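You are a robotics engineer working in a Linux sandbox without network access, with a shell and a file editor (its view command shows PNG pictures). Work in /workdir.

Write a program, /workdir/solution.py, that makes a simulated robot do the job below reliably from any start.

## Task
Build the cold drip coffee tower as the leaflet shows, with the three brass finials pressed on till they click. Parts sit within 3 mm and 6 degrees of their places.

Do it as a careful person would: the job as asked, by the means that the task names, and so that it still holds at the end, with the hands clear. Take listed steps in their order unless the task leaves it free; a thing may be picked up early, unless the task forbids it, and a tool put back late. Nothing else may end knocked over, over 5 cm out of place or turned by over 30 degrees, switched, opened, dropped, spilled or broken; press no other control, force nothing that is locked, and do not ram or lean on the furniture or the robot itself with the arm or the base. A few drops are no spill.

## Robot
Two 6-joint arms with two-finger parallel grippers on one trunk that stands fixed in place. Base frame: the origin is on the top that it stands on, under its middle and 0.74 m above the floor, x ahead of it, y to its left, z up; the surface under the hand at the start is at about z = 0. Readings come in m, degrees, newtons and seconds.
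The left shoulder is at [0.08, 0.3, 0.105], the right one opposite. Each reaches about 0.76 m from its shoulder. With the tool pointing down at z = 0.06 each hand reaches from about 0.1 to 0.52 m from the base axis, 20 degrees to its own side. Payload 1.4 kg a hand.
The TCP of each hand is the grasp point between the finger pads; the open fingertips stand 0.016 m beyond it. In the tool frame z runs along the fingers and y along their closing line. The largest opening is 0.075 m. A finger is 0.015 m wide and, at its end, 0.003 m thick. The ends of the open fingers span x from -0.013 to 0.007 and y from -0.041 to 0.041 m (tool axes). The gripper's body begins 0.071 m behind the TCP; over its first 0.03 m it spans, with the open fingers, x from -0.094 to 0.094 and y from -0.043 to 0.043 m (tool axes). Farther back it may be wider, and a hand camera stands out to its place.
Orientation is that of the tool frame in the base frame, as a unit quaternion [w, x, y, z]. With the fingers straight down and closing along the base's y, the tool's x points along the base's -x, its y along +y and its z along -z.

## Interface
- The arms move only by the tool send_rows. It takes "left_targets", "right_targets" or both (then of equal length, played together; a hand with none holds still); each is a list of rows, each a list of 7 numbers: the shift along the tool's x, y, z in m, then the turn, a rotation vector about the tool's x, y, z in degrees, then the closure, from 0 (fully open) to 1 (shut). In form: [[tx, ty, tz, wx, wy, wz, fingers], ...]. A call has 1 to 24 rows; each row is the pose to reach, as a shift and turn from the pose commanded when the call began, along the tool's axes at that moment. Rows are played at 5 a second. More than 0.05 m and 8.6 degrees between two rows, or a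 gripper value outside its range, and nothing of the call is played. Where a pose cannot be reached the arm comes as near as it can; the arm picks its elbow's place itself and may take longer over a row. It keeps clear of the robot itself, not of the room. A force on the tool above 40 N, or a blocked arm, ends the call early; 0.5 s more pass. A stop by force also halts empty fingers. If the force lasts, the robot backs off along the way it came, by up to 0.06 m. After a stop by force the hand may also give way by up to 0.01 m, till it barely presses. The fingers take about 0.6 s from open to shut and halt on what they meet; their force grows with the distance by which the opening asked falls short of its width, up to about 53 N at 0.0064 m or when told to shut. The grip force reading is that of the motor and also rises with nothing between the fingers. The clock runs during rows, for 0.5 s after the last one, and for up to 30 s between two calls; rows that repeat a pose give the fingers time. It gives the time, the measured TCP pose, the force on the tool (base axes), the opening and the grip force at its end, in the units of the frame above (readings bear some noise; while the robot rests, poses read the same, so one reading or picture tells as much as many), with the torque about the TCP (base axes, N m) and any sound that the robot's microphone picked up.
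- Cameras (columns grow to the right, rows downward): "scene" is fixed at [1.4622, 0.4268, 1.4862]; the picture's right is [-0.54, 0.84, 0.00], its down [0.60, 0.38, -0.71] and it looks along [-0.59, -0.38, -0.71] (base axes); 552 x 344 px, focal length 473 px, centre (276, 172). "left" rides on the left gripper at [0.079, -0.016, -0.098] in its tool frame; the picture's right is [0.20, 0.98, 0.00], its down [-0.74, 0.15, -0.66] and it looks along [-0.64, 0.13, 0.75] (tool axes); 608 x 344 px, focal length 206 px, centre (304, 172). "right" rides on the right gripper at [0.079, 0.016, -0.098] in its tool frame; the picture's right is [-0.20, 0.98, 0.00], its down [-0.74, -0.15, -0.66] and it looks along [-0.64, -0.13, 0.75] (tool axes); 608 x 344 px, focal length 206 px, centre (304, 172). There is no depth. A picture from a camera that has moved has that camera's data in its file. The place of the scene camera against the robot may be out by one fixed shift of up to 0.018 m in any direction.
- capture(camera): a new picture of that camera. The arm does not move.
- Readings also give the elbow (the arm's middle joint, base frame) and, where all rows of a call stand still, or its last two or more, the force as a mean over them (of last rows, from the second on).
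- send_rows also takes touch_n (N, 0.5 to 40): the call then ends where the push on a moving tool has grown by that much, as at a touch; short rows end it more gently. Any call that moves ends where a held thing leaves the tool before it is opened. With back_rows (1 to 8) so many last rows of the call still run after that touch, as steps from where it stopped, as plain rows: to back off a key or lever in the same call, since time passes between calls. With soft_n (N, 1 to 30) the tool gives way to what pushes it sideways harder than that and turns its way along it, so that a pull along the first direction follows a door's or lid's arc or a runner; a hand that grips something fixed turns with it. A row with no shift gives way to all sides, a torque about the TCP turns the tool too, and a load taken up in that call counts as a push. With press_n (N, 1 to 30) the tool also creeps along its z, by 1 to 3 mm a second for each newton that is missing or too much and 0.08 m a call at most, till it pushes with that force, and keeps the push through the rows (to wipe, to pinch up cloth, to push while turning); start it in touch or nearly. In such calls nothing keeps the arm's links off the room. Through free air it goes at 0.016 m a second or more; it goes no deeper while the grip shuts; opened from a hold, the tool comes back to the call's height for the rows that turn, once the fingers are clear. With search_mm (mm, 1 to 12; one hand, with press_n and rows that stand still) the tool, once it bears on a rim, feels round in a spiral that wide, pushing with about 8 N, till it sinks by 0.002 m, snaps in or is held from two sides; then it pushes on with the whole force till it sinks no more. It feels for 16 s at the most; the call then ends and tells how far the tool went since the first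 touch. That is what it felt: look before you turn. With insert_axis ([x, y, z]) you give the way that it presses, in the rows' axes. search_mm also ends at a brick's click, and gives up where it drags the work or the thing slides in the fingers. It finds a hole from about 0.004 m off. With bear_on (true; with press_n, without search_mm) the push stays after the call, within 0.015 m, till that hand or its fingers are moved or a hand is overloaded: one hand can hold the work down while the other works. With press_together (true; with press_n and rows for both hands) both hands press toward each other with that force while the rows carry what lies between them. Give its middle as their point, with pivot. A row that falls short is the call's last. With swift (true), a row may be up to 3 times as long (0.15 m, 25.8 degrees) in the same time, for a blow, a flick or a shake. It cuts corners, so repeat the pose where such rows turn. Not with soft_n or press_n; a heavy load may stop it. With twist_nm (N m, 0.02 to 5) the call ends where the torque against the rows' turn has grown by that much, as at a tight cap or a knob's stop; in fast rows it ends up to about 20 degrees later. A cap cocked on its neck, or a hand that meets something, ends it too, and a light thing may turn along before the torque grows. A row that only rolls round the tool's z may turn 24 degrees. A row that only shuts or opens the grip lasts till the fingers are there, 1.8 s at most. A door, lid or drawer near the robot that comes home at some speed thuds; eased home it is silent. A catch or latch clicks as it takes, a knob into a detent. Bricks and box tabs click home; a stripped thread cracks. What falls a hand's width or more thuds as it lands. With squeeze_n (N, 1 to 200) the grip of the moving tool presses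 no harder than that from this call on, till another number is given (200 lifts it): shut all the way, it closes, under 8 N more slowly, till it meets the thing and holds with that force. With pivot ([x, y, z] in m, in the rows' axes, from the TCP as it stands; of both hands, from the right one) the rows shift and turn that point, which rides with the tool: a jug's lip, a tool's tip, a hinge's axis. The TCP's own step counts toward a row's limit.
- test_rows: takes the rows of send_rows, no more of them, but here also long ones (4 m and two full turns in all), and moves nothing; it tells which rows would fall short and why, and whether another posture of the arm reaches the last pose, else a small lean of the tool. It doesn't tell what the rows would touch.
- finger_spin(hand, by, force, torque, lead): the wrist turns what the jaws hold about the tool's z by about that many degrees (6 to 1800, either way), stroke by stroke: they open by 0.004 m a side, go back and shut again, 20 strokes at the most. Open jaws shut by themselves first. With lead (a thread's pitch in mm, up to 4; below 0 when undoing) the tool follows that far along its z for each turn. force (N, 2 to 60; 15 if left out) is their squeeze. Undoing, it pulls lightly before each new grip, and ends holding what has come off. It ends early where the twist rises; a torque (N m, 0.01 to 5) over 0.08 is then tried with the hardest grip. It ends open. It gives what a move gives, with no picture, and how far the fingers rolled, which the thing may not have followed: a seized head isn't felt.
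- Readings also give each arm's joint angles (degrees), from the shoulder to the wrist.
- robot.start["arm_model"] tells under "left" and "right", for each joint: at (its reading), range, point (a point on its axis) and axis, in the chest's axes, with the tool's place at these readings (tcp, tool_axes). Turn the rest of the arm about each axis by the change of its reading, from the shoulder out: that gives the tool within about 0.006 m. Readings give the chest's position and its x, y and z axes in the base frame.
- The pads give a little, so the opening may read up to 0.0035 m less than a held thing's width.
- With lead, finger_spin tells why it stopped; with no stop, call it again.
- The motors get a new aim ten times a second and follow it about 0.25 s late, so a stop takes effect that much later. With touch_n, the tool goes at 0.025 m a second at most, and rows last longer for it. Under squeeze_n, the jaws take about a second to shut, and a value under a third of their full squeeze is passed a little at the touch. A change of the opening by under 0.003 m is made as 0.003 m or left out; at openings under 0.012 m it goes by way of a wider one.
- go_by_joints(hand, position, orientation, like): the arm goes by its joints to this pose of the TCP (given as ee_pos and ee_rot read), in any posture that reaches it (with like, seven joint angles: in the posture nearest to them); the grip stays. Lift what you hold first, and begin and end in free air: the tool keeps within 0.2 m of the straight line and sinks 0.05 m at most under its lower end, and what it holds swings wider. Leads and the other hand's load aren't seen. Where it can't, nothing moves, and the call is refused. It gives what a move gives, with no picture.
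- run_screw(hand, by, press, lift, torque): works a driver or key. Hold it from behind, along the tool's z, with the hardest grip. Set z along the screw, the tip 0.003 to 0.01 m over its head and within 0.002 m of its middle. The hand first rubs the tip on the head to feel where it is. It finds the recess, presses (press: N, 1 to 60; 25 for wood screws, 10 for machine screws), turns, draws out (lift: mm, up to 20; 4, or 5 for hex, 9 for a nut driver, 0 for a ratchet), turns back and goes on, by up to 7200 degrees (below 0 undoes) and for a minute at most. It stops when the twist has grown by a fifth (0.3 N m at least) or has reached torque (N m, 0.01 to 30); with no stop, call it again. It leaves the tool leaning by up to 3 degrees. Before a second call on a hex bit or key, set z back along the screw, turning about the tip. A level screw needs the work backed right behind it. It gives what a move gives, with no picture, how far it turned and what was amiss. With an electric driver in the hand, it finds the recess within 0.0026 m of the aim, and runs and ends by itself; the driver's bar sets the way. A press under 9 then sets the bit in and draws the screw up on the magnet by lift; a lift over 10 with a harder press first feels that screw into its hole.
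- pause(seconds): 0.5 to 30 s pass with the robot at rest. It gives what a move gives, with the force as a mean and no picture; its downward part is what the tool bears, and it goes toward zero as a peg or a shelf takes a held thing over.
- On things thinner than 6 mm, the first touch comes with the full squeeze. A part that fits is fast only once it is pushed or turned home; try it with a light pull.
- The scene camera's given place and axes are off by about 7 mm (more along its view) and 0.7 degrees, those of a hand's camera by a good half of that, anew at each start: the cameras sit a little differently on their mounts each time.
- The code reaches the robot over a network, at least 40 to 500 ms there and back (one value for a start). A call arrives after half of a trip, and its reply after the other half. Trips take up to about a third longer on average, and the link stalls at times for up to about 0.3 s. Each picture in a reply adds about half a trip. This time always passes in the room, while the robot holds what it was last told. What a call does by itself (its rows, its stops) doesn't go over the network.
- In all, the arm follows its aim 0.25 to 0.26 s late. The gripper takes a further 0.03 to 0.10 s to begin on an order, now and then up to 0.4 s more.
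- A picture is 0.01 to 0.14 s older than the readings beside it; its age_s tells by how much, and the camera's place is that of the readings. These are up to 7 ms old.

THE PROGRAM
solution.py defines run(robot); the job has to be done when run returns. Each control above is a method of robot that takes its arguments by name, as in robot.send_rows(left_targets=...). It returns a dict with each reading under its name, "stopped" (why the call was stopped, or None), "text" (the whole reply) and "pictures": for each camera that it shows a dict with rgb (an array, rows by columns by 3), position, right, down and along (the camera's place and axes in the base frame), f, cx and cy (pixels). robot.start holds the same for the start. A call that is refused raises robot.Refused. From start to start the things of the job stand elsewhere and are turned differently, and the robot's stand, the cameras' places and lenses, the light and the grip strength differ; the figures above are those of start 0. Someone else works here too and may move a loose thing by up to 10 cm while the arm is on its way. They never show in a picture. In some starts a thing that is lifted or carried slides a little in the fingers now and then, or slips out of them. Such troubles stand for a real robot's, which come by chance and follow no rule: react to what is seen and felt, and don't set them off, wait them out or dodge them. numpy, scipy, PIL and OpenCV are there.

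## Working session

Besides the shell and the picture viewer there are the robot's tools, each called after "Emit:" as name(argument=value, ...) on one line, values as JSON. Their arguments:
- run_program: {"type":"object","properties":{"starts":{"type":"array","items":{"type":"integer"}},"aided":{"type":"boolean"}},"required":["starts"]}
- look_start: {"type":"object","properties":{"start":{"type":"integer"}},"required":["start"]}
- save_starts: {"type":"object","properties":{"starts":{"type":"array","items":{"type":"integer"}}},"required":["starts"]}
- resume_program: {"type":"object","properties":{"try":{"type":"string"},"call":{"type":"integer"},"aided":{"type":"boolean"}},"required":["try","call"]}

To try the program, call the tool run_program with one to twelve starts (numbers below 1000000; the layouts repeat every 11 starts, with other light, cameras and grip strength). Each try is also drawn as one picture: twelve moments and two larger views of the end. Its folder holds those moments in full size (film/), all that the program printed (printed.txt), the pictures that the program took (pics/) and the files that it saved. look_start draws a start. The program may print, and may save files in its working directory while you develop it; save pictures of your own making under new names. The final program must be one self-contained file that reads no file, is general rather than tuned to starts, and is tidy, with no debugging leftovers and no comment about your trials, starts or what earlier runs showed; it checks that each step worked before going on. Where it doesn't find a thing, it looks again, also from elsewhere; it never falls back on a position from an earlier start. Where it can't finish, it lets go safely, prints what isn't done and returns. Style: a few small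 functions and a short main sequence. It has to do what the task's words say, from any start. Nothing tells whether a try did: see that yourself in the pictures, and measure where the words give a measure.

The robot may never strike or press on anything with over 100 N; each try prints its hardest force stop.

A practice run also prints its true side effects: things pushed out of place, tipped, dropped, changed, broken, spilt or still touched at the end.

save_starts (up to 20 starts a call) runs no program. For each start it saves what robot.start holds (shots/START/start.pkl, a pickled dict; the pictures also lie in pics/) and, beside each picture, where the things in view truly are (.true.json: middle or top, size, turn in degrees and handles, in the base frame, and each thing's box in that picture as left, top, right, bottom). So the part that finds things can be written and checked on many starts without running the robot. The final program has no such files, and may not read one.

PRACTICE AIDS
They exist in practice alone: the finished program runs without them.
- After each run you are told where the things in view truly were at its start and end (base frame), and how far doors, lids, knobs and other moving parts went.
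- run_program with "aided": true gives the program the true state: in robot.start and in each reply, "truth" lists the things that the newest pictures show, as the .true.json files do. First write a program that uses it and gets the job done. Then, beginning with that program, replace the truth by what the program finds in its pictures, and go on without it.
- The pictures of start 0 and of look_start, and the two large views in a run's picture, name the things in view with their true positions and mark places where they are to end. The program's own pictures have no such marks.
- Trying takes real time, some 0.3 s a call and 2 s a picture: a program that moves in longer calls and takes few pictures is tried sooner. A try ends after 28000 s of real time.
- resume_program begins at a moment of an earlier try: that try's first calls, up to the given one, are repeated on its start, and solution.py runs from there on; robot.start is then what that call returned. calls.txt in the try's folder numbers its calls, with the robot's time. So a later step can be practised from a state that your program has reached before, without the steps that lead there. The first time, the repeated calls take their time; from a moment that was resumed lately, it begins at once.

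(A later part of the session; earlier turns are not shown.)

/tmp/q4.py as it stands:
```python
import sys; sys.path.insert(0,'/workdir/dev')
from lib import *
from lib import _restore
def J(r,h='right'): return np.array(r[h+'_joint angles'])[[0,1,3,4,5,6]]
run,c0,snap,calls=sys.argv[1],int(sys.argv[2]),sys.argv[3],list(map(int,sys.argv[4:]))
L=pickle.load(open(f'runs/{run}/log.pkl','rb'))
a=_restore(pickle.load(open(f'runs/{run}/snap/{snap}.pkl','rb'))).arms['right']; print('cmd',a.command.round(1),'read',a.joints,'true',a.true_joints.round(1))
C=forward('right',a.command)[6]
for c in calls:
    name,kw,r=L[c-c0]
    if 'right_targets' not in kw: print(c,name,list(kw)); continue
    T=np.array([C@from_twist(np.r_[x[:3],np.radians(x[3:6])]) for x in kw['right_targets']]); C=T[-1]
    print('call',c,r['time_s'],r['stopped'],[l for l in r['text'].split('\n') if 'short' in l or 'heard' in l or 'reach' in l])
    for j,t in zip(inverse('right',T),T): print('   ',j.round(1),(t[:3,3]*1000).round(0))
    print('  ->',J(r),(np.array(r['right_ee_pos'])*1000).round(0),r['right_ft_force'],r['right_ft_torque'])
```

```bash
cd /workdir; cat src/p8_skills.py
```

```text
# ---------------------------------------------------------------- picking

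# In millimetres: the grasp's offset from the part's axis, the height of the fingertips on the part,
# the width held and the opening to come and go with; then the tool's tilts to choose from, and how far
# the pads keep back so that a finger in a round hole bears on both its edges.
Grip = collections.namedtuple('Grip', 'offset tips width opening tilts back', defaults=[0])
GRIPS = {
    'base': Grip(-51.6, 19.5, 19, 36, (0, 10)),
    'drip dish': Grip(40, 6.5, 1.5, 22, (10, 20, 0)),
    'carafe': Grip(0, 77, 46, 70, (20, 30, 10)),
    'funnel': Grip(0, 10, 52, 75, (20, 10, 30, 0)),
    'pale post': Grip(0, 100, 18, 38, (25, 32, 40, 50)),
    'shelf': Grip(-37.2, 2, 35.5, 49, (25, 30, 35, 40, 43), 2.2),
    'coffee cylinder': Grip(0, 70, 56, 75, (35, 45, 55)),
    'filter': Grip(0, 50, 12, 24, (36, 40, 44)),
    'spreader': Grip(0, 7, 56, 75, (35, 40, 45)),
    'dark post': Grip(0, 70, 18, 38, (35, 42, 50, 60)),
    'finial': Grip(0, 5, 23.5, 38, (55, 52, 48)),
    'globe': Grip(0, 84, 48, 72, (58, 54, 64)),
    'lid': Grip(0, 7, 54, 75, (52, 50, 47)),
    'needle': Grip(0, 106, 20, 38, (87, 89)),
}
PAD = 0.009  # from the TCP to the middle of the pads
SLIDE = np.r_[0.0025, 0, 0.0025, 0, 0.06, 0]  # the spread of a slide, in the tool's axes
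LIFT = 0.015  # how far the hand and its load keep over a part as they come and go


def grasp(kind, side, tilt):
    """The tool's frame in the part's."""
    grip = GRIPS[kind]
    height = (grip.tips + 7 * np.cos(np.radians(tilt)) + 6.3 * np.sin(np.radians(tilt))) * MM
    return shift(grip.offset * MM, -np.sign(side) * grip.back * MM, height) @ pointing(side, tilt) @ shift(z=-PAD)


def holds(kind, pose):
    """The holds to choose from on a part that stands or lies in this pose, the handiest first.

    On a fallen part the last ones have the hand the other way round, or on a finial's two ends,
    and serve only to lay it down better.
    """
    grip, sides = GRIPS[kind], (90, -90)[:1 + bool(GRIPS[kind].offset)]
    if lean(pose) < 30:
        return [grasp(kind, side, tilt) for tilt in (*grip.tilts, 15, 2) for side in sides]
    ends = [shift(*SHAPES[kind].middle) @ turn('x', side) @ shift(z=-PAD) for side in (90, -90) if kind == 'finial']
    found = [grasp(kind, side, tilt) @ turn('z', roll) for side in sides
             for roll, tilts in ((0, (55, 62, 70, 80, 85, 90)), (180, (90, 130, 140))) for tilt in tilts]
    return [hold @ shift(z=-0.002) for hold in found + ends]


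def clearance(kind, pose):
    """How far the open fingers must rise to be clear of a part in this pose."""
    return (carry(pose, SHAPES[kind].corners) - carry(pose, [[0, 0, GRIPS[kind].tips * MM]]))[:, 2].max() + 0.004


def open_space(scene, arm, kind, *touched):
    """The room as an arm meets it with its fingers opened for a part."""
    return Space(scene, arm, touched, [(jaws(GRIPS[kind].opening * MM), np.eye(4))])


def hover_height(kind):
    """How far a part keeps over its seat's mouth until it is seen not to have slid askew."""
    return LIFT + 0.005 + SHAPES[kind].high @ [0.25, 0, 0.08]


def easiest(space, kind, pose, hold, depth=0.01, mouth=None):
    """How easily a part in this pose is reached with this hold, there and straight above, and in which spin.

    Up to the depth the tool should keep its tilt, and its camera should see the mouth, if there is one.
    """
    heights = np.array([0, depth + 0.004, max(depth + hover_height(kind), clearance(kind, pose) + LIFT)])
    upright = shift(z=heights) @ (pose @ spins(kind))[:, None] @ hold
    tools = space.arm.relieved(upright, upright)
    tipped = np.degrees(norm((tools - upright)[:, 1, :3, 2], axis=1))
    strain = np.nan_to_num(norm((space.arm.reach(tools[:, 0])[:, 4:] - [90, 0]) / 90, axis=1))
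    ease = np.minimum(space.ease(tools), 1.2 - tipped / 5) * (1 - 0.1 * strain)
    if mouth is not None:
        cameras = space.arm.camera_at(tools[:, 1])
        for number in np.flatnonzero(ease > 0):
            seen = (off_centre(cameras[number, None], mouth)[0] < 1.1
                    and space.open_view(cameras[number, :3, 3], mouth, 0.01, space.touched))
            ease[number] *= 1 if seen else 0.7
    return ease.max(), spins(kind)[ease.argmax()]


def easiest_at(scene, seat, hold):
    space = open_space(scene, scene.arms['right'], seat.kind, seat.holder)
    ease, spin = easiest(space, seat.kind, seat.pose, hold, seat.depth, seat.mouth)
    return ease * (abs(hold[2, 1]) < 0.7), spin


def takings(scene, arm, parts, seat):
    """The ways for an arm to take one of the parts, each with its merit, which is small unless it suits the seat."""
    first = seat.kind == 'shelf' and min(parts, key=lambda part: norm(part.pose[:2, 3] - SHOULDER))
    for rank, hold in enumerate(holds(seat.kind, parts[0].pose)):
        placing = easiest_at(scene, seat, hold)[0] if arm.hand == 'right' else 0
        for part in parts:
            picking, spin = easiest(open_space(scene, arm, part.kind, part, part.parent), part.kind, part.pose, hold)
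            ease = min(1.5 * picking, placing) * (1 - 0.04 * rank / (1 + bool(GRIPS[part.kind].offset)))
            if picking > 0:
                yield max(ease, 0) + 0.05 * picking + (part is first and ease > 0.3), arm, part, spin, hold, 180 - lean(hold), picking, placing


def choose(scene, parts, seat):
    """Settles which arm works, and returns the part to take and the hold on it."""
    options = [*takings(scene, scene.arms['right'], parts, seat)]
    if all(option[0] < 0.045 for option in options):
        options += takings(scene, scene.arms['left'], parts, seat)
    if not options:
        parts[0].root.lose()
        raise Trouble(f'there is no way to hold the {seat.kind}')
    _, scene.worker, part, spin, hold, *info = max(options, key=lambda option: option[0])
    say('choose', seat.kind, np.array(info), part.pose[:3, 3], round(lean(part.pose)), *['LEFT'] * (scene.worker.hand == 'left'))
    part.rest = part.rest @ spin
    return part, hold


def follow_slide(scene, views, part):
    """Tries whether the held part has clearly slid along the jaws' faces, and raises if that has tipped it."""
    before, trials = scene.belief.mean[part.slot].copy(), []
    weights = np.sqrt([len(view.contour(part)[0]) + 1 for view in views])
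    for angle in (None, 0, -9, 9, -18, 18, -27, 27):
        with scene.belief.trial():
            if angle is not None:
                scene.belief.mean[part.slot][4] += np.radians(angle)
                part.loosen(SLIDE)
            shares = np.nan_to_num([view.fit(part, need=0.3) for view in views], nan=0.5)
            twist = scene.belief.mean[part.slot] - before
        tipped = abs(twist[4]) > np.radians(7)
        handicap = (1 + tipped) * (angle is not None) / norm(weights)
        trials.append((np.average(shares, weights=weights) - handicap, twist, tipped))
        if angle is None and shares.min() > 0.68:
            break
    merit, twist, tipped = max(trials, key=lambda trial: trial[0])
    say('slide?', np.round([trial[0] for trial in trials], 2), np.degrees(twist[4]).round(1)) if merit > trials[0][0] or tipped else None
    if merit > 0.35 and (tipped or merit > trials[0][0]):
        scene.belief.mean[part.slot] += twist
        part.loosen(SLIDE)
        if tipped:
            raise Trouble(f'the {part.kind} has slid in the fingers')


def observe(scene, thing, arms=(), need=0.45, part=None):
    """Takes pictures and fits a thing, then the part in or just out of the hand, then whatever else is near.

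    The plainest piece of what the thing is built into goes first, so that the rest is sought close by. The working
    hand's camera judges the part's distance poorly, so that is left to the other as far as it looks from the side.
    Returns the best share found of the outline of each thing in sight.
    """
    worker, views, shares = scene.worker, [look(scene, arm) for arm in arms or [scene.worker]], {}
    near = [other for other in scene.things
            if other.known and other is not part and norm(other.pose[:3, 3] - thing.pose[:3, 3]) < 0.22]
    pile, leaders = [other for other in near if other.root is thing.root], {}

    def fit(view, other, need):
        share = view.fit(other, need)
        if share >= shares.get(other, 0):
            shares[other] = share
        DEV.setdefault('shares', {})[view.arm.hand, other] = share  # DEV

    for view in views:
        view.fit(view.arm.fingers)
        leaders[view] = max(pile, key=lambda other: (view.contour(other)[3] != GLASS).sum())
        for other in dict.fromkeys([leaders[view], thing]):
            fit(view, other, need if other in (thing, thing.root) else 0.55)
        if view.arm is not worker:
            view.fit(worker.fingers, need=0.6)
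    if worker.load and len(views) > 1:
        follow_slide(scene, views, worker.load)
    for view in views:
        if part:
            own, other = (unit(part.middle - arm.camera.pose[:3, 3]) for arm in (worker, view.arm))
            part.loosen_along(0.002 * own * (1 - (own @ other) ** 2) * (len(view.contour(part)[0]) >= 5))
            fit(view, part, 0.35)
        for other in near:
            if other not in (leaders[view], thing):
                fit(view, other, 0.65)
    return shares


def take_hold(scene, part, hold):
    """Brings the open fingers down round a part, checking on the way that it is there, and shuts them."""
    arm, grip, top = scene.worker, GRIPS[part.kind], clearance(part.kind, part.pose)
    above = shift(z=top + LIFT) @ part.pose @ hold
    set_jaws(scene, arm, grip.opening * MM)
    travel(scene, arm, arm.reach(arm.relieved(above, above)))
    part.root.loosen(spread(5, 0, 0, 2.5) if part.root.kind == 'rack' else spread(2, 0, 0, 1))
    sure = 0.3 if scene.failures > 3 else 0.4 if part.hints or part.root.hints or part.kind == 'needle' else 0.52
    for heights, need in (((top + LIFT, top / 2 + 0.003), sure), ((top / 2, 0), 0.25)):
        part.loosen(spread(1.5 if part.root is part else 0.7, 0, 0, 0))
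        shares = observe(scene, part, need=max(need, 0.4))
        say('pick', np.round([shares.get(part.root, np.nan), shares.get(part, np.nan)], 2), (to_twist(inv(part.pose) @ arm.pose @ inv(hold)) * 1000).round(1))
        if shares.get(part, 1) < need or part.root.kind == 'rack' and shares.get(part.root, 1) < 0.35:
            (part if part.built or shares.get(part.root, 0) > 0.5 else part.root).lose()
            raise Trouble(f'the {part.kind} is not where it was')
        for height, within in zip(heights, (0.005, 0.0012 + heights[1] / 4)):
            rest = settle(scene, arm, arm.fingers, shift(z=height) @ part.pose @ hold, within)
            if rest > within + 0.006:
                raise Trouble(f'the hand does not get to the {part.kind}')
    if rest > within:
        push(scene, arm, part.middle, np.zeros(3))
    set_jaws(scene, arm, 0)
    say('closed', arm.opening, (to_twist(inv(part.pose) @ arm.pose @ inv(hold)) * 1000).round(1))
    if abs(arm.opening - grip.width * MM) > min(0.005, grip.width * MM * 0.3 + 0.0025) or arm.opening < 0.0008:
        let_go(scene, part)
        part.lose()
        raise Trouble(f'the fingers have missed the {part.kind}')


def let_go(scene, part):
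    """Opens the fingers and lifts them clear of the part."""
    arm = scene.worker
    arm.load = None
    set_jaws(scene, arm, GRIPS[part.kind].opening * MM)
    settle(scene, arm, arm.fingers, shift(z=clearance(part.kind, part.pose) + LIFT) @ arm.pose, 0.004, 0.006)


def withdraw(scene):
    """Lifts the working hand straight up until its load, or else its fingers, are clear of everything."""
    arm, rises = scene.worker, np.arange(0.01, 0.125, 0.004)
    thing = arm.load or arm.fingers
    clear = scene.gap(thing, shift(z=rises) @ thing.pose) > 0.008
    goal = shift(z=rises[clear.argmax()] + 0.01) @ arm.pose
    glide(scene, arm, arm.relieved(goal, goal), 0.004)


def draw_out(scene, needle):
    """Rights the needle in its narrow hole and lifts it. While it binds and holds the hand back, rocks it."""
    arm, (x, y, z) = scene.worker, needle.pose[:3, 3]
    upright = turn('z', np.degrees(np.arctan2(needle.pose[1, 0], needle.pose[0, 0])))
    settle(scene, arm, needle, shift(x, y, z) @ upright, 0.001)
    glide(scene, arm, shift(z=0.035) @ arm.pose, 0.004)
    for heading in range(0, 420, 60):
        say('rise', round(1000 * (needle.pose[2, 3] - z), 1), round(lean(needle.pose), 1), arm.reply['right_ft_force'])
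        if needle.pose[2, 3] > z + 0.02:
            return
        rocked = shift(x, y, needle.pose[2, 3]) @ turn('z', heading) @ turn('x', 3.5) @ turn('z', -heading) @ upright
        glide(scene, arm, rocked @ inv(needle.pose) @ arm.pose, 0.003)
    settle(scene, arm, needle, shift(x, y, z) @ upright, 0.002)
    let_go(scene, needle)
    needle.lose()
    raise Trouble('the needle does not come out of its hole')


def pick(scene, part, hold):
    """Lifts a part. The jaws centre it between them and leave it as it is along their faces."""
    arm, pad = scene.worker, shift(z=PAD)
    take_hold(scene, part, hold)
    off = to_twist(inv(arm.pose @ pad) @ part.pose @ hold @ pad) * [1, 0, 1, 0, 1, 0]
    arm.load, arm.width, part.hints = part, arm.opening, [part.pose]
    pivot = arm.pose @ pad
    part.put(arm.fingers, pivot @ from_twist(off) @ inv(hold @ pad), spread(1.5, 1.5, 1.5, 1.5), pivot)
    if part.kind == 'needle' and lean(part.pose) < 15:
        draw_out(scene, part)
    withdraw(scene)
    shares = observe(scene, part)
    say('lifted', arm.opening, round(shares.get(part, -1), 2), (scene.belief.mean[part.slot] * 1000).round(1))


def free_place(scene, part, seat):
    """A free place to lay the held part, where it lay or among the others; if possible one that suits its seat."""
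    space, builder = (open_space(scene, arm, part.kind) for arm in (scene.worker, scene.arms['right']))
    hold, options = inv(part.pose) @ scene.worker.pose, []
    spots = np.r_[RANDOM.dirichlet([0.5] * 3, 300)[:, None] @ RANDOM.choice(scene.ground, (300, 3)),
                  RANDOM.normal(part.hints[0][:2, 3], 0.005, (60, 1, 2))][:, 0]
    for rest in rests(part.kind):
        wanted = [other for other in holds(part.kind, rest)
                  if seat.holder.known and easiest_at(scene, seat, other)[0] > 0.1]
        poses = shift(*spots.T) @ turn('z', RANDOM.uniform(0, 360, len(spots))) @ rest
        gaps = np.minimum(scene.gap(part, poses), RANDOM.uniform(0.025, 0.026, len(spots)))
        for number in np.argsort(-gaps)[:min(200 // len(rests(part.kind)), sum(gaps > 0.008))]:
            ease, spin = easiest(space, part.kind, shift(z=0.006) @ poses[number], hold)
            if ease > 0.2:
                onward = max([easiest(builder, part.kind, poses[number], other)[0] for other in wanted], default=0)
                options.append((min(ease, 0.7) + 2 * np.clip(onward, 0, 0.9) + 20 * gaps[number] - lean(rest) / 360,
                                poses[number] @ spin))
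    if not options:
        raise Trouble(f'there is no place to lay the {part.kind}')
    say('free place', len(options), max(options, key=lambda option: option[0])[0])
    return max(options, key=lambda option: option[0])[1]


def set_down(scene, seat):
    """Lays the held part on a free place on the table."""
    arm, part = scene.worker, scene.worker.load
    pose = free_place(scene, part, seat)
    above = shift(z=hover_height(part.kind)) @ pose
    travel(scene, arm, arm.reach(arm.relieved(above @ inv(part.pose) @ arm.pose, above)))
    observe(scene, part)
    settle(scene, arm, part, shift(z=0.006) @ pose, 0.003)
    glide(scene, arm, shift(z=-0.011) @ arm.pose, 0.003)
    push(scene, arm, part.middle, np.zeros(3))
    part.put(scene.belief, pose, spread(6, 0, 0, 5), shift(*part.middle))
    let_go(scene, part)
    shares = observe(scene, part)
    say('laid', shares.get(part), part.pose[:3, 3], lean(part.pose))


# ---------------------------------------------------------------- placing

PECKS = [0, 0, *(0.0016 * np.exp(2j * np.pi * np.arange(5) / 5)), *(0.003 * np.exp(2j * np.pi * np.arange(0.5, 6) / 6))]


def misfit(part, seat):
    """The part's foot in the seat's frame."""
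    return (inv(seat.pose) @ part.pose)[:3, 3]


def watch(scene, part, seat, spin, across):
    """Brings the left camera, if it can, to where it sees the seat's mouth and is out of the right arm's way."""
    arm, watcher, expected = scene.worker, scene.arms['left'], []
    if watcher.opening > 0.02:
        set_jaws(scene, watcher, 0.012)
    for height in (0, max(clearance(part.kind, seat.pose) + LIFT, seat.depth + hover_height(part.kind))):
        tool = shift(z=height) @ seat.pose @ spin @ inv(part.pose) @ arm.pose
        real = arm.physical(arm.reach(arm.relieved(tool, tool)))
        expected += arm.bodies(real, [(jaws(GRIPS[part.kind].opening * MM), np.eye(4))])[1:]
    space, distance = Space(scene, watcher, expected=expected), min(0.14 + part.shape.radius, 0.19)
    with contextlib.suppress(Unreachable):
        posture = viewpoint(space, seat.mouth, distance, 28, across, part.shape.high[0] + 0.01, [part, seat.holder])
        travel(scene, watcher, posture)


def inspect(scene, part, seat, tag=''):
    """Looks at a part and its holder with both hands' cameras."""
    DEV['shares'] = {}  # DEV
    shares, right = observe(scene, seat.holder, scene.arms.values(), part=part), scene.worker
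    rel = adjoint(inv(shift(*seat.mouth))) @ (part.jacobian - seat.holder.jacobian)
    say(tag, np.round([DEV['shares'].get((h, t), np.nan) for h in MIRROR for t in (seat.holder, part)], 2), (misfit(part, seat) * 1000).round(1), round(lean(inv(seat.pose) @ part.pose), 1), 'sd', (1000 * np.sqrt(np.diag(rel @ scene.belief.cov @ rel.T))[:3]).round(1), 'lag', (right.command - right.joints).round(1))
    return shares


def doubt(part, seat):
    """The level direction in which the part's foot is least surely known against its seat, times that spread."""
    effect = (adjoint(inv(shift(*part.pose[:3, 3]))) @ (part.jacobian - seat.holder.jacobian))[:2]
    variance, axes = np.linalg.eigh(effect @ part.belief.cov @ effect.T)
    return axes[:, 1] * np.sqrt(variance[1])


def check_bearers(scene, part, seat, shares):
    """Raises unless all that is to bear the part has been seen. What is gone from the tower is to be built anew."""
    holder = seat.holder
    borne = [thing for thing in scene.things if thing.built and thing.parent is holder]
    gone = [post for post in borne if part.kind == 'shelf' and 'post' in post.kind and shares.get(post, 1) < 0.25]
    if shares.get(holder, 0) < 0.35 + 0.12 * holder.unseen:
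        holder.loosen(spread(2, 1, 1, 1))
        if max([share for thing, share in shares.items() if thing.built], default=1) < 0.45:
            holder.root.lose()
        elif not borne and holder is not holder.root:
            holder.unseen += 1
        if holder.unseen < 2 or not holder.known:
            raise Trouble(f'the {holder.kind} is not where it was')
        gone = [holder]
    if gone:
        set_down(scene, seat)
        for thing in gone:
            thing.built, thing.unseen = None, 0
            thing.lose()
        raise Trouble(f'a {gone[0].kind} is gone from the tower')
    holder.unseen = 0


def hover(scene, part, seat, spin):
    """Carries the part over its seat and measures both afresh, since either may have shifted on the way."""
    arm, above = scene.worker, seat.pose @ shift(z=seat.depth + hover_height(part.kind)) @ spin
    travel(scene, arm, arm.reach(arm.relieved(above @ inv(part.pose) @ arm.pose, above)))
    watch(scene, part, seat, spin, seat.mouth - arm.camera.pose[:3, 3])
    part.loosen(spread(2.5, 2.5, 2, 2))
    part.loosen_along(0.004 * part.pose[:3, 2] * ('post' in part.kind))
    for thing in scene.things:
        if thing.built and thing.known:
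            thing.loosen(spread(0.3, 0.1, 0.1, 0.2))
    check_bearers(scene, part, seat, inspect(scene, part, seat, 'hover'))


def lower(scene, part, seat, aim):
    """Lowers the part into its seat, a deep one in stages; returns whether it got there."""
    arm = scene.worker
    for height in [*np.arange(seat.depth - 0.011, 0.01, -0.03), 0]:
        goal = seat.pose @ shift(z=height - 0.0015) @ aim
        glide(scene, arm, arm.relieved(goal @ inv(part.pose) @ arm.pose, goal), 0.003)
        part.loosen(spread(0.5, 0.5, 0.5, 0.5))
        seat.holder.loosen(spread(1.5 if seat.holder.kind == 'carafe' else 0.3, 0, 0, 0))
        inspect(scene, part, seat, 'down')
        if not seat.holds(part, height):
            return False
    return True


def insert(scene, part, seat, spin):
    """Lines the part up over its seat and lowers it; where it lands on the rim, tries again a little to one side."""
    arm, drift = scene.worker, np.zeros(2)
    for attempt, peck in enumerate(PECKS):
        aim = shift(*np.array([peck.real, peck.imag]) - drift) @ spin
        if attempt == 1:
            watch(scene, part, seat, spin, seat.mouth - scene.arms['left'].camera.pose[:3, 3])
        for _ in range(3):
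            settle(scene, arm, part, seat.pose @ shift(z=seat.depth + 0.004) @ aim, 0.0008)
            shares = inspect(scene, part, seat, 'near')
            if norm(doubt(part, seat)) > 0.0011:
                watch(scene, part, seat, spin, doubt(part, seat))
                shares = inspect(scene, part, seat, 'near2')
            if norm(misfit(part, seat)[:2] - aim[:2, 3]) < 0.0009 or shares.get(part, 1) < 0.3:
                break
        if shares.get(part, 1) < 0.3:
            break
        start = misfit(part, seat)[:2]
        if lower(scene, part, seat, aim):
            return
        drift += (np.clip(misfit(part, seat)[:2] - start, -0.003, 0.003) - drift) / 2
        push(scene, arm, part.pose[:3, 3], np.zeros(3))
        settle(scene, arm, part, shift(z=0.005) @ part.pose, 0.002)
    withdraw(scene)
    set_down(scene, seat)
    part.lose()
    raise Trouble(f'the {part.kind} does not go in')


def centre(scene, part, seat):
    """Shifts the carafe, which has play in its dish, onto the tower's axis: by its neck or by the funnel in it."""
    arm, stack = scene.worker, [part] + [seat.holder] * (part.kind == 'funnel')
    for _ in range(6):
        off = seat.holder.root.pose[:2, 3] - np.mean([thing.pose[:2, 3] for thing in stack], axis=0)
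        say('centre', (off * 1000).round(1))
        if norm(off) < 0.001:
            break
        glide(scene, arm, shift(*off) @ arm.pose)
        stack[-1].loosen(spread(1, 0, 0.3, 0))
        inspect(scene, part, seat, 'centred')


def release(scene, part, seat):
    """Lets go of a part in its seat and makes sure that it stays down and upright."""
    part.put(seat.holder, seat.pose, spread(1.2, 2, 1.5, 1))
    let_go(scene, part)
    if inspect(scene, part, seat, 'after').get(part, 0) < 0.45:
        part.lose()
    if not part.known or not seat.holds(part, 0.001) or lean(part.pose) > 5:
        raise Trouble(f'the {part.kind} is not in its place')
    if part.kind != 'finial':
        scene.belief.measure(np.eye(len(scene.belief.mean))[part.slot][2:5] * [[1], [0.06], [0.06]],
                             -scene.belief.mean[part.slot][2:5] * [1, 0.06, 0.06], 0.0005)


def place(scene, part, seat):
    """Puts the held part in its seat. If the hold does not allow it, lays it down to be taken anew."""
    ease, spin = easiest_at(scene, seat, inv(part.pose) @ scene.worker.pose)
    if ease <= 0 or scene.worker.hand == 'left':
        set_down(scene, seat)
        raise Trouble(f'the {part.kind} needs another hold')
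    hover(scene, part, seat, spin)
    insert(scene, part, seat, spin)
    if part.kind in ('carafe', 'funnel'):
        centre(scene, part, seat)
    release(scene, part, seat)


def pressing_hold(scene, part):
    """The hold on a seated finial that leaves the wrist the most room to press."""
    arm, space, options = scene.worker, open_space(scene, scene.worker, part.kind, part, part.parent), []
    for tilt, spin in itertools.product(range(50, 76, 5), turn('z', np.arange(0, 360, 5))):
        tool = part.pose @ spin @ grasp(part.kind, 0, tilt)
        joints = arm.reach(tool)
        if arm.headroom(joints).min() > 5:
            give = yielding(arm, joints, part.pose[:3, 3], [0, 0, -1])[3]
            force = (LIMITS[1, 3] - arm.reading_for(joints)[3]) / give
            ease = space.ease(np.array([[tool, shift(z=clearance(part.kind, part.pose) + LIFT) @ tool]]))[0]
            if ease > 0:
                merit = min(force / 24, 1) + 0.4 * min(ease, 0.7) - 0.001 * (tilt + abs(joints[4] - 90))
                options.append((merit, inv(part.pose) @ tool, tilt, force, ease))
    if not options:
        raise Trouble('there is no way to press the finial')
    say('pressing', np.array(max(options, key=lambda option: option[0])[2:]))
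    return max(options, key=lambda option: option[0])[1]


def press_home(scene, part):
    """Takes a seated finial anew and presses it straight down, harder and harder, until it clicks."""
    arm, clicks = scene.worker, scene.clicks
    if not part.known:
        raise Trouble('the finial is not on its post')
    take_hold(scene, part, pressing_hold(scene, part))
    for force in (5, 10, 14, 17, 20, 23, 26):
        reply = push(scene, arm, part.pose[:3, 3], [0, 0, -force])
        say('press', force, reply['right_ft_force'], (arm.pose[:3, 3] * 1000).round(1), arm.command.round(1), (arm.command - arm.joints).round(1))
        if scene.clicks > clicks:
            break
    for force in (force / 2, 2, 0):
        push(scene, arm, part.pose[:3, 3], [0, 0, -force])
    let_go(scene, part)
    if scene.clicks == clicks:
        raise Trouble('the finial has not clicked')
```

```bash
cd /workdir; cat src/p9_main.py; cat src/p1_frames.py
```

```text
# ---------------------------------------------------------------- the job

# What goes on what; in millimetres, the height of its foot over that of its holder, and how deep it engages.
Step = collections.namedtuple('Step', 'name kind on hole height depth')
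STEPS = [
    Step('drip dish', 'drip dish', 'base', None, 19, 5),
    Step('carafe', 'carafe', 'drip dish', None, 3, 13),
    Step('funnel', 'funnel', 'carafe', None, 80, 8),
    *[Step(f'pale post {hole + 1}', 'pale post', 'base', hole, 10, 14) for hole in range(3)],
    Step('lower shelf', 'shelf', 'base', None, 149, 26),
    Step('coffee cylinder', 'coffee cylinder', 'lower shelf', None, -8, 20),
    Step('filter', 'filter', 'coffee cylinder', None, 24, 71),
    Step('spreader', 'spreader', 'coffee cylinder', None, 89, 6),
    *[Step(f'dark post {hole + 1}', 'dark post', 'lower shelf', hole, 12, 14) for hole in range(3)],
    Step('upper shelf', 'shelf', 'lower shelf', None, 127, 22),
    *[Step(f'finial {hole + 1}', 'finial', 'upper shelf', hole, 12, 10) for hole in range(3)],
    Step('globe', 'globe', 'upper shelf', None, -4, 16),
    Step('lid', 'lid', 'globe', None, 92, 6),
    Step('needle', 'needle', 'lid', None, -87, 104),
]


class Seat:
    """The place where a part belongs, riding on its holder."""

    def __init__(self, kind, holder, offset, depth):
        self.kind, self.holder, self.offset, self.depth = kind, holder, offset, depth
        # How much too high a seated part may seem; a post's height in the fingers is the hardest to see.
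        self.slack = 0.008 if 'post' in kind else np.clip(depth / 2, 0.003, 0.0055)

    @property
    def pose(self):
        return self.holder.pose @ self.offset

    @property
    def mouth(self):
        return (self.pose @ shift(z=self.depth))[:3, 3]

    def holds(self, part, height):
        """Whether a part is in the seat, and not beside it, down to about this height."""
        off = misfit(part, self)
        return off[2] < height + self.slack and norm(off[:2]) < 0.0036 + 2 * norm(doubt(part, self))


def roomier(scene, base):
    """A pose close to the base's own, and clear of other things, in which the arm is least cramped as it builds."""
    x, y, angle = np.mgrid[-0.045:0.046:0.005, -0.045:0.046:0.005, -24:25:4].reshape(3, -1)
    moved = np.hypot(x, y) + 0.0003 * abs(angle)
    poses, moved = (shift(x, y) @ base.pose @ turn('z', angle))[moved < 0.046], moved[moved < 0.046]
    reach = norm((poses[:, None] @ [np.eye(4), *HOLES])[..., :2, 3] - SHOULDER, axis=-1)
    gap = np.concatenate([scene.gap(base, some) for some in np.array_split(poses, 50)])
    merit = np.minimum(reach[:, 1:].min(1), 0.19) + 0.5 * np.minimum(reach[:, 0], 0.235) - 0.15 * moved
    return poses[np.argmax(merit - 2 * np.maximum(0.02 - gap, 0))]


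def drag(scene, base, goal):
    """Takes the base by the web on its leading side and draws it over the table."""
    arm = scene.worker = scene.arms['right']
    space, start, options = open_space(scene, arm, 'base', base), base.pose, []
    for spin, side, tilt in itertools.product(spins('base'), (90, -90), GRIPS['base'].tilts):
        hold = spin @ grasp('base', side, tilt)
        ease = space.ease(np.array([[shift(z=z) @ pose @ hold for pose in (start, goal) for z in (0, 0.025)]]))[0]
        leading = unit(hold[:2, 3]) @ unit((inv(start) @ goal)[:2, 3])
        options.append((min(ease, 1) + 0.3 * leading - 0.005 * tilt - 9 * (ease <= 0), hold))
    merit, hold = max(options, key=lambda option: option[0])
    say('drag', merit, start[:3, 3], to_twist(inv(start) @ goal))
    take_hold(scene, base, hold)
    for share in np.linspace(0, 1, 2 + int(apart(start, goal) / 0.005))[1:]:
        eased = start @ from_twist(share * to_twist(inv(start) @ goal)) @ shift(z=0.003)
        settle(scene, arm, arm.fingers, eased @ hold, 0.004)
        say('dragging', round(share, 2), (to_twist(inv(goal @ hold) @ arm.pose) * 1000).round(1), arm.reply['right_ft_force'], arm.opening, (arm.command - arm.joints).round(1))
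    push(scene, arm, goal[:3, 3], np.zeros(3))
    base.put(scene.belief, goal, spread(6, 0, 0, 6))
    let_go(scene, base)
    shares = observe(scene, base)
    say('dragged', shares.get(base), to_twist(inv(goal) @ base.pose))


def make_room(scene, seat):
    """Draws the base a little away from the right shoulder if need be, and numbers its holes, the nearest last."""
    base = seat.holder
    goal = roomier(scene, base)
    if apart(base.pose, goal) > 0.006:
        if scene.worker.load:
            set_down(scene, seat)
        drag(scene, base, goal)
    base.rest = base.rest @ min(spins('base'), key=lambda spin: norm((base.pose @ spin @ HOLES[2])[:2, 3] - SHOULDER))
    scene.site = base.pose


def seat_for(scene, step):
    offset = shift(z=step.height * MM) @ (np.eye(4) if step.hole is None else HOLES[step.hole])
    return Seat(step.kind, next(thing for thing in scene.things if thing.built == step.on), offset, step.depth * MM)


def build(scene, step):
    """Puts the step's part in its place, going on from wherever an earlier attempt has left things."""
    seat = seat_for(scene, step)
    parts = [thing for thing in scene.every(step.kind) if not thing.built]
    for thing in [seat.holder, *parts]:
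        if not thing.known:
            relocate(scene, thing.root)
    park(scene, scene.arms['left'])
    if step is STEPS[0] and (scene.site is None or apart(seat.holder.pose, scene.site) > 0.02):
        make_room(scene, seat)
    if not scene.worker.load:
        pick(scene, *choose(scene, [part for part in parts if part.hints][:1] or parts, seat))
    part = scene.worker.load
    place(scene, part, seat)
    part.built = step.name


def build_up_to(scene, number):
    """Builds a step, and before it any earlier one whose part has gone missing."""
    for step in STEPS[:number + 1]:
        if not any(thing.built == step.name for thing in scene.things):
            build(scene, step)


def persist(scene, name, attempts, action, *arguments):
    """Tries an action until it works, drawing the hand back after each failure; returns whether it did."""
    for attempt in range(attempts):
        scene.failures = attempt
        try:
            action(scene, *arguments)
            return True
        except (Trouble, ValueError, scene.robot.Refused) as trouble:
            print(f'{name}: {trouble}')
            say('TROUBLE', name, trouble, _tb.format_exc() if isinstance(trouble, ValueError) else '')
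        arm = scene.worker
        arm.loosen(3)
        with contextlib.suppress(Trouble, scene.robot.Refused):
            if not arm.load:
                set_jaws(scene, arm, arm.opening + 0.016 * (arm.closure == 1))
            withdraw(scene)
        if scene.knocks >= 3:
            break
    return False


def empty_hand(scene, step):
    """Lays down what the hand holds or, where that has failed, returns it to its place in the rack."""
    part = scene.worker.load
    if part and scene.failures and part.stocked is not None:
        place(scene, part, Seat(part.kind, scene.every('rack')[0], part.stocked, 0.018))
    elif part:
        set_down(scene, seat_for(scene, step))


def assemble(scene):
    """Takes the steps in their order for as long as they work; returns what is left undone."""
    undone = []
    for number, step in enumerate(STEPS):
        if any(thing.built == step.name for thing in scene.things): continue  # DEV
        dev_step(scene, number, step)  # DEV
        if not persist(scene, step.name, 8, build_up_to, number):
            persist(scene, 'laying down', 3, empty_hand, step)
            return undone + [later.name for later in STEPS[number:]]
        part = next(thing for thing in scene.things if thing.built == step.name)
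        if step.kind == 'finial' and not persist(scene, step.name, 3, press_home, part):
            undone.append('pressing ' + step.name)
    return undone


def run(robot):
    scene = Scene(robot)
    for hand, arm in scene.arms.items():
        View(scene, arm, robot.start['pictures'][hand]).fit(arm.fingers)
    undone = assemble(scene) if persist(scene, 'survey', 3, survey) else [step.name for step in STEPS]
    for arm in scene.arms.values():
        persist(scene, 'parking', 3, park, arm)
    print('Not done: ' + ', '.join(undone) if undone else 'The tower is built.')
"""Builds the cold drip coffee tower with the right hand while the left hand's camera looks on.

The parts are known by their shapes. Their outlines are fitted to the hand cameras' pictures, and one
Kalman filter keeps the places of all parts together with the errors of the arms and cameras.
Lengths are in metres and angles in degrees unless a name or comment says otherwise.
"""
import collections
import contextlib
import functools
import itertools

import cv2
import numpy as np
from numpy.linalg import inv, norm
from scipy.spatial import ConvexHull
from scipy.spatial.transform import Rotation

MM = 0.001
RANDOM = np.random.default_rng(0)


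class Trouble(Exception):
    """A step did not work."""


class Unreachable(Trouble):
    """The arm cannot get there, and has not moved."""


# ---------------------------------------------------------------- frames

def shift(x=0.0, y=0.0, z=0.0):
    """Shifted frame, or a stack of them."""
    frame = np.zeros(np.shape(x + y + z) + (4, 4)) + np.eye(4)
    frame[..., 0, 3], frame[..., 1, 3], frame[..., 2, 3] = x, y, z
    return frame


def turn(axis, angle):
    """Frame, or stack of frames, turned about 'x', 'y' or 'z'."""
    i, j = {'x': (1, 2), 'y': (2, 0), 'z': (0, 1)}[axis]
    frame = np.zeros(np.shape(angle) + (4, 4)) + np.eye(4)
    frame[..., i, i] = frame[..., j, j] = np.cos(np.radians(angle))
    frame[..., j, i] = np.sin(np.radians(angle))
    frame[..., i, j] = -frame[..., j, i]
    return frame


def from_twist(twist):
    """Frame of a shift and a rotation vector in radians."""
    frame = shift(*twist[:3])
    frame[:3, :3] = cv2.Rodrigues(np.array(twist[3:], float))[0]
    return frame


def to_twist(frame):
    return np.r_[frame[:3, 3], Rotation.from_matrix(frame[:3, :3]).as_rotvec()]


def adjoint(frame):
    """Takes a small twist about a frame to the same twist about the origin."""
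    matrix = np.kron(np.eye(2), frame[:3, :3])
    matrix[:3, 3:] = np.cross(frame[:3, 3], frame[:3, :3].T).T
    return matrix


def carry(frame, points):
    return points @ np.swapaxes(frame[..., :3, :3], -1, -2) + frame[..., None, :3, 3]


def unit(vectors):
    return vectors / (norm(vectors, axis=-1, keepdims=True) + 1e-12)


def lean(frame):
    """Angle between a frame's z axis and the vertical."""
    return np.degrees(np.arccos(np.clip(frame[2, 2], -1, 1)))


def apart(frame, goal):
    """One length for how far a frame is shifted and turned from another."""
    off = inv(goal) @ frame
    return max(norm(off[:3, 3] * [1, 1, 0.7]), 0.04 * norm(to_twist(off)[3:]))


def spread(across, up, tilt, spin):
    """Standard deviations of a twist, from millimetres and degrees."""
    return np.r_[across * MM, across * MM, up * MM, np.radians([tilt, tilt, spin])]


def pointing(heading, tilt):
    """Tool tilted from straight down toward a heading, jaws level and the camera on the low side."""
    return turn('z', heading) @ turn('y', 180 - tilt)


# ---------------------------------------------------------------- kinematics

JOINTS = [('z', shift(0.06, -0.3, 0.105)), ('y', shift(x=0.02)), ('y', shift(z=0.264)),
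          ('y', shift(-0.06, 0, 0.245)), ('x', shift(z=0.074)), ('y', shift())]
SHOULDER = JOINTS[0][1][:2, 3]
FLANGE = turn('x', -90) @ shift(0.044, 0, 0.1664)
LIMITS = np.array([[-148, -88, 2, -88, 12, -118], [173, 118, 175, 88, 168, 118]])
STIFFNESS = np.radians([80, 80, 80, 10, 10, 10])  # N m per degree
MIRROR = {'right': np.eye(4), 'left': np.diag([1.0, -1, 1, 1])}


def forward(hand, joints):
    """Frames of the six links and of the tool, for one posture or a stack of them."""
    frames = [np.eye(4)]
    for (axis, offset), angle in zip(JOINTS, np.moveaxis(joints, -1, 0)):
        frames.append(frames[-1] @ offset @ turn(axis, angle))
    return [MIRROR[hand] @ frame @ MIRROR[hand] for frame in frames[1:] + [frames[-1] @ FLANGE]]


def inverse(hand, tool):
    """Elbow-up joint angles for a tool frame or a stack of them; NaN where there are none."""
    wrist = inv(JOINTS[0][1]) @ MIRROR[hand] @ tool @ MIRROR[hand] @ inv(FLANGE)
    heading = np.degrees(np.arctan2(wrist[..., 1, 3], wrist[..., 0, 3]))
    wrist = turn('z', -heading) @ wrist
    pitch = (np.arctan2(wrist[..., 0, 1], wrist[..., 2, 1]) + np.pi / 2) % (2 * np.pi) - np.pi / 2
    out = wrist[..., 0, 3] - 0.02 - 0.074 * np.sin(pitch)
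    up = wrist[..., 2, 3] - 0.074 * np.cos(pitch)
    upper, fore = 0.264, np.hypot(0.06, 0.245)
    cosine = (out ** 2 + up ** 2 - upper ** 2 - fore ** 2) / (2 * upper * fore)
    bend = np.arccos(np.where(abs(cosine) < 0.98, cosine, np.nan))
    shoulder = np.arctan2(out, up) - np.arctan2(fore * np.sin(bend), upper + fore * np.cos(bend))
    elbow = bend + np.arctan2(0.06, 0.245)
    return np.degrees(np.stack([np.radians(heading), shoulder, elbow, pitch - shoulder - elbow,
                                np.arccos(np.clip(wrist[..., 1, 1], -1, 1)),
                                np.arctan2(wrist[..., 1, 0], -wrist[..., 1, 2])], -1))


def overhang(joints):
    """How far the wrist stands out from the shoulder's axis."""
    upper, fore, wrist = np.radians(np.moveaxis(np.cumsum(joints[..., 1:4], axis=-1), -1, 0))
    return 0.02 + 0.264 * np.sin(upper) + 0.245 * np.sin(fore) - 0.06 * np.cos(fore) + 0.074 * np.sin(wrist)


def joint_twists(hand, frames):
    """The twist about the origin that one radian of each joint gives the tool, as columns."""
    axes = np.array([frame[:3, 'xyz'.index(axis)] * (1 if axis == 'y' else MIRROR[hand][1, 1])
                     for (axis, _), frame in zip(JOINTS, frames)])
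    return np.c_[np.cross([frame[:3, 3] for frame in frames[:6]], axes), axes].T


def gravity_torques(hand, joints):
    frames = forward(hand, joints)
    twists, at = joint_twists(hand, frames), [frame[:3, 3] for frame in frames]
    masses = [(2, 1.4, (at[1] + at[2]) / 2), (3, 1.0, (at[2] + at[3]) / 2), (4, 0.85, at[4]),
              (6, 0.8, (frames[6] @ [-0.04, 0, -0.1, 1])[:3])]
    return sum((np.arange(6) < moved_by) * (np.array([0, 0, -1, -y, x, 0]) @ twists) * 9.81 * mass
               for moved_by, mass, (x, y, _) in masses)
```

```bash
cd /workdir; sed -n 660,680p runs/060_start111/calls.txt | cut -c1-200; OMP_NUM_THREADS=1 python3 /tmp/q4.py 060_start111 1 step17_669 670 671 672 673 2>&1 | head -120
```

```text
660 1134.6 s send_rows
661 1136.1 s send_rows
662 1137.6 s send_rows
663 1139.1 s send_rows
664 1140.8 s send_rows
665 1142.6 s send_rows
666 1144.0 s send_rows
667 1145.5 s send_rows
668 1147.6 s send_rows
669 1148.7 s send_rows
670 1154.3 s send_rows
671 1155.8 s send_rows
672 1157.3 s send_rows
673 1161.9 s send_rows
674 1163.0 s send_rows
675 1164.8 s send_rows
676 1165.7 s send_rows
677 1167.0 s send_rows
678 1168.0 s go_by_joints
679 1169.1 s send_rows
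680 1169.3 s capture
cmd [ 45.5 -40.   81.5  79.6  99.6   6.9] read [ 45.5 -40.3  81.7  79.7 100.4   6.8] true [ 45.7 -41.2  82.3  85.6 100.3   7.9]
call 670 1148.7 None []
    [ 46.6 -40.7  81.3  79.9 101.7   6.8] [ 180. -214.  371.]
  -> [ 45.5 -40.3  81.7  79.7 100.4   6.8] [ 181. -212.  369.] [-1.0, -0.1, 3.0] [0.02, 0.05, -0.01]
671 send_rows ['left_targets']
672 send_rows ['left_targets']
call 673 1157.3 None []
    [ 46.6 -40.7  81.3  79.9 101.7   6.8] [ 180. -214.  371.]
    [ 46.6 -40.7  81.3  79.9 101.7   6.8] [ 180. -214.  371.]
  -> [ 45.  -40.4  81.8  79.6  99.3   6.5] [ 180. -211.  369.] [-0.4, -0.4, 0.1] [-0.03, 0.01, -0.03]
```

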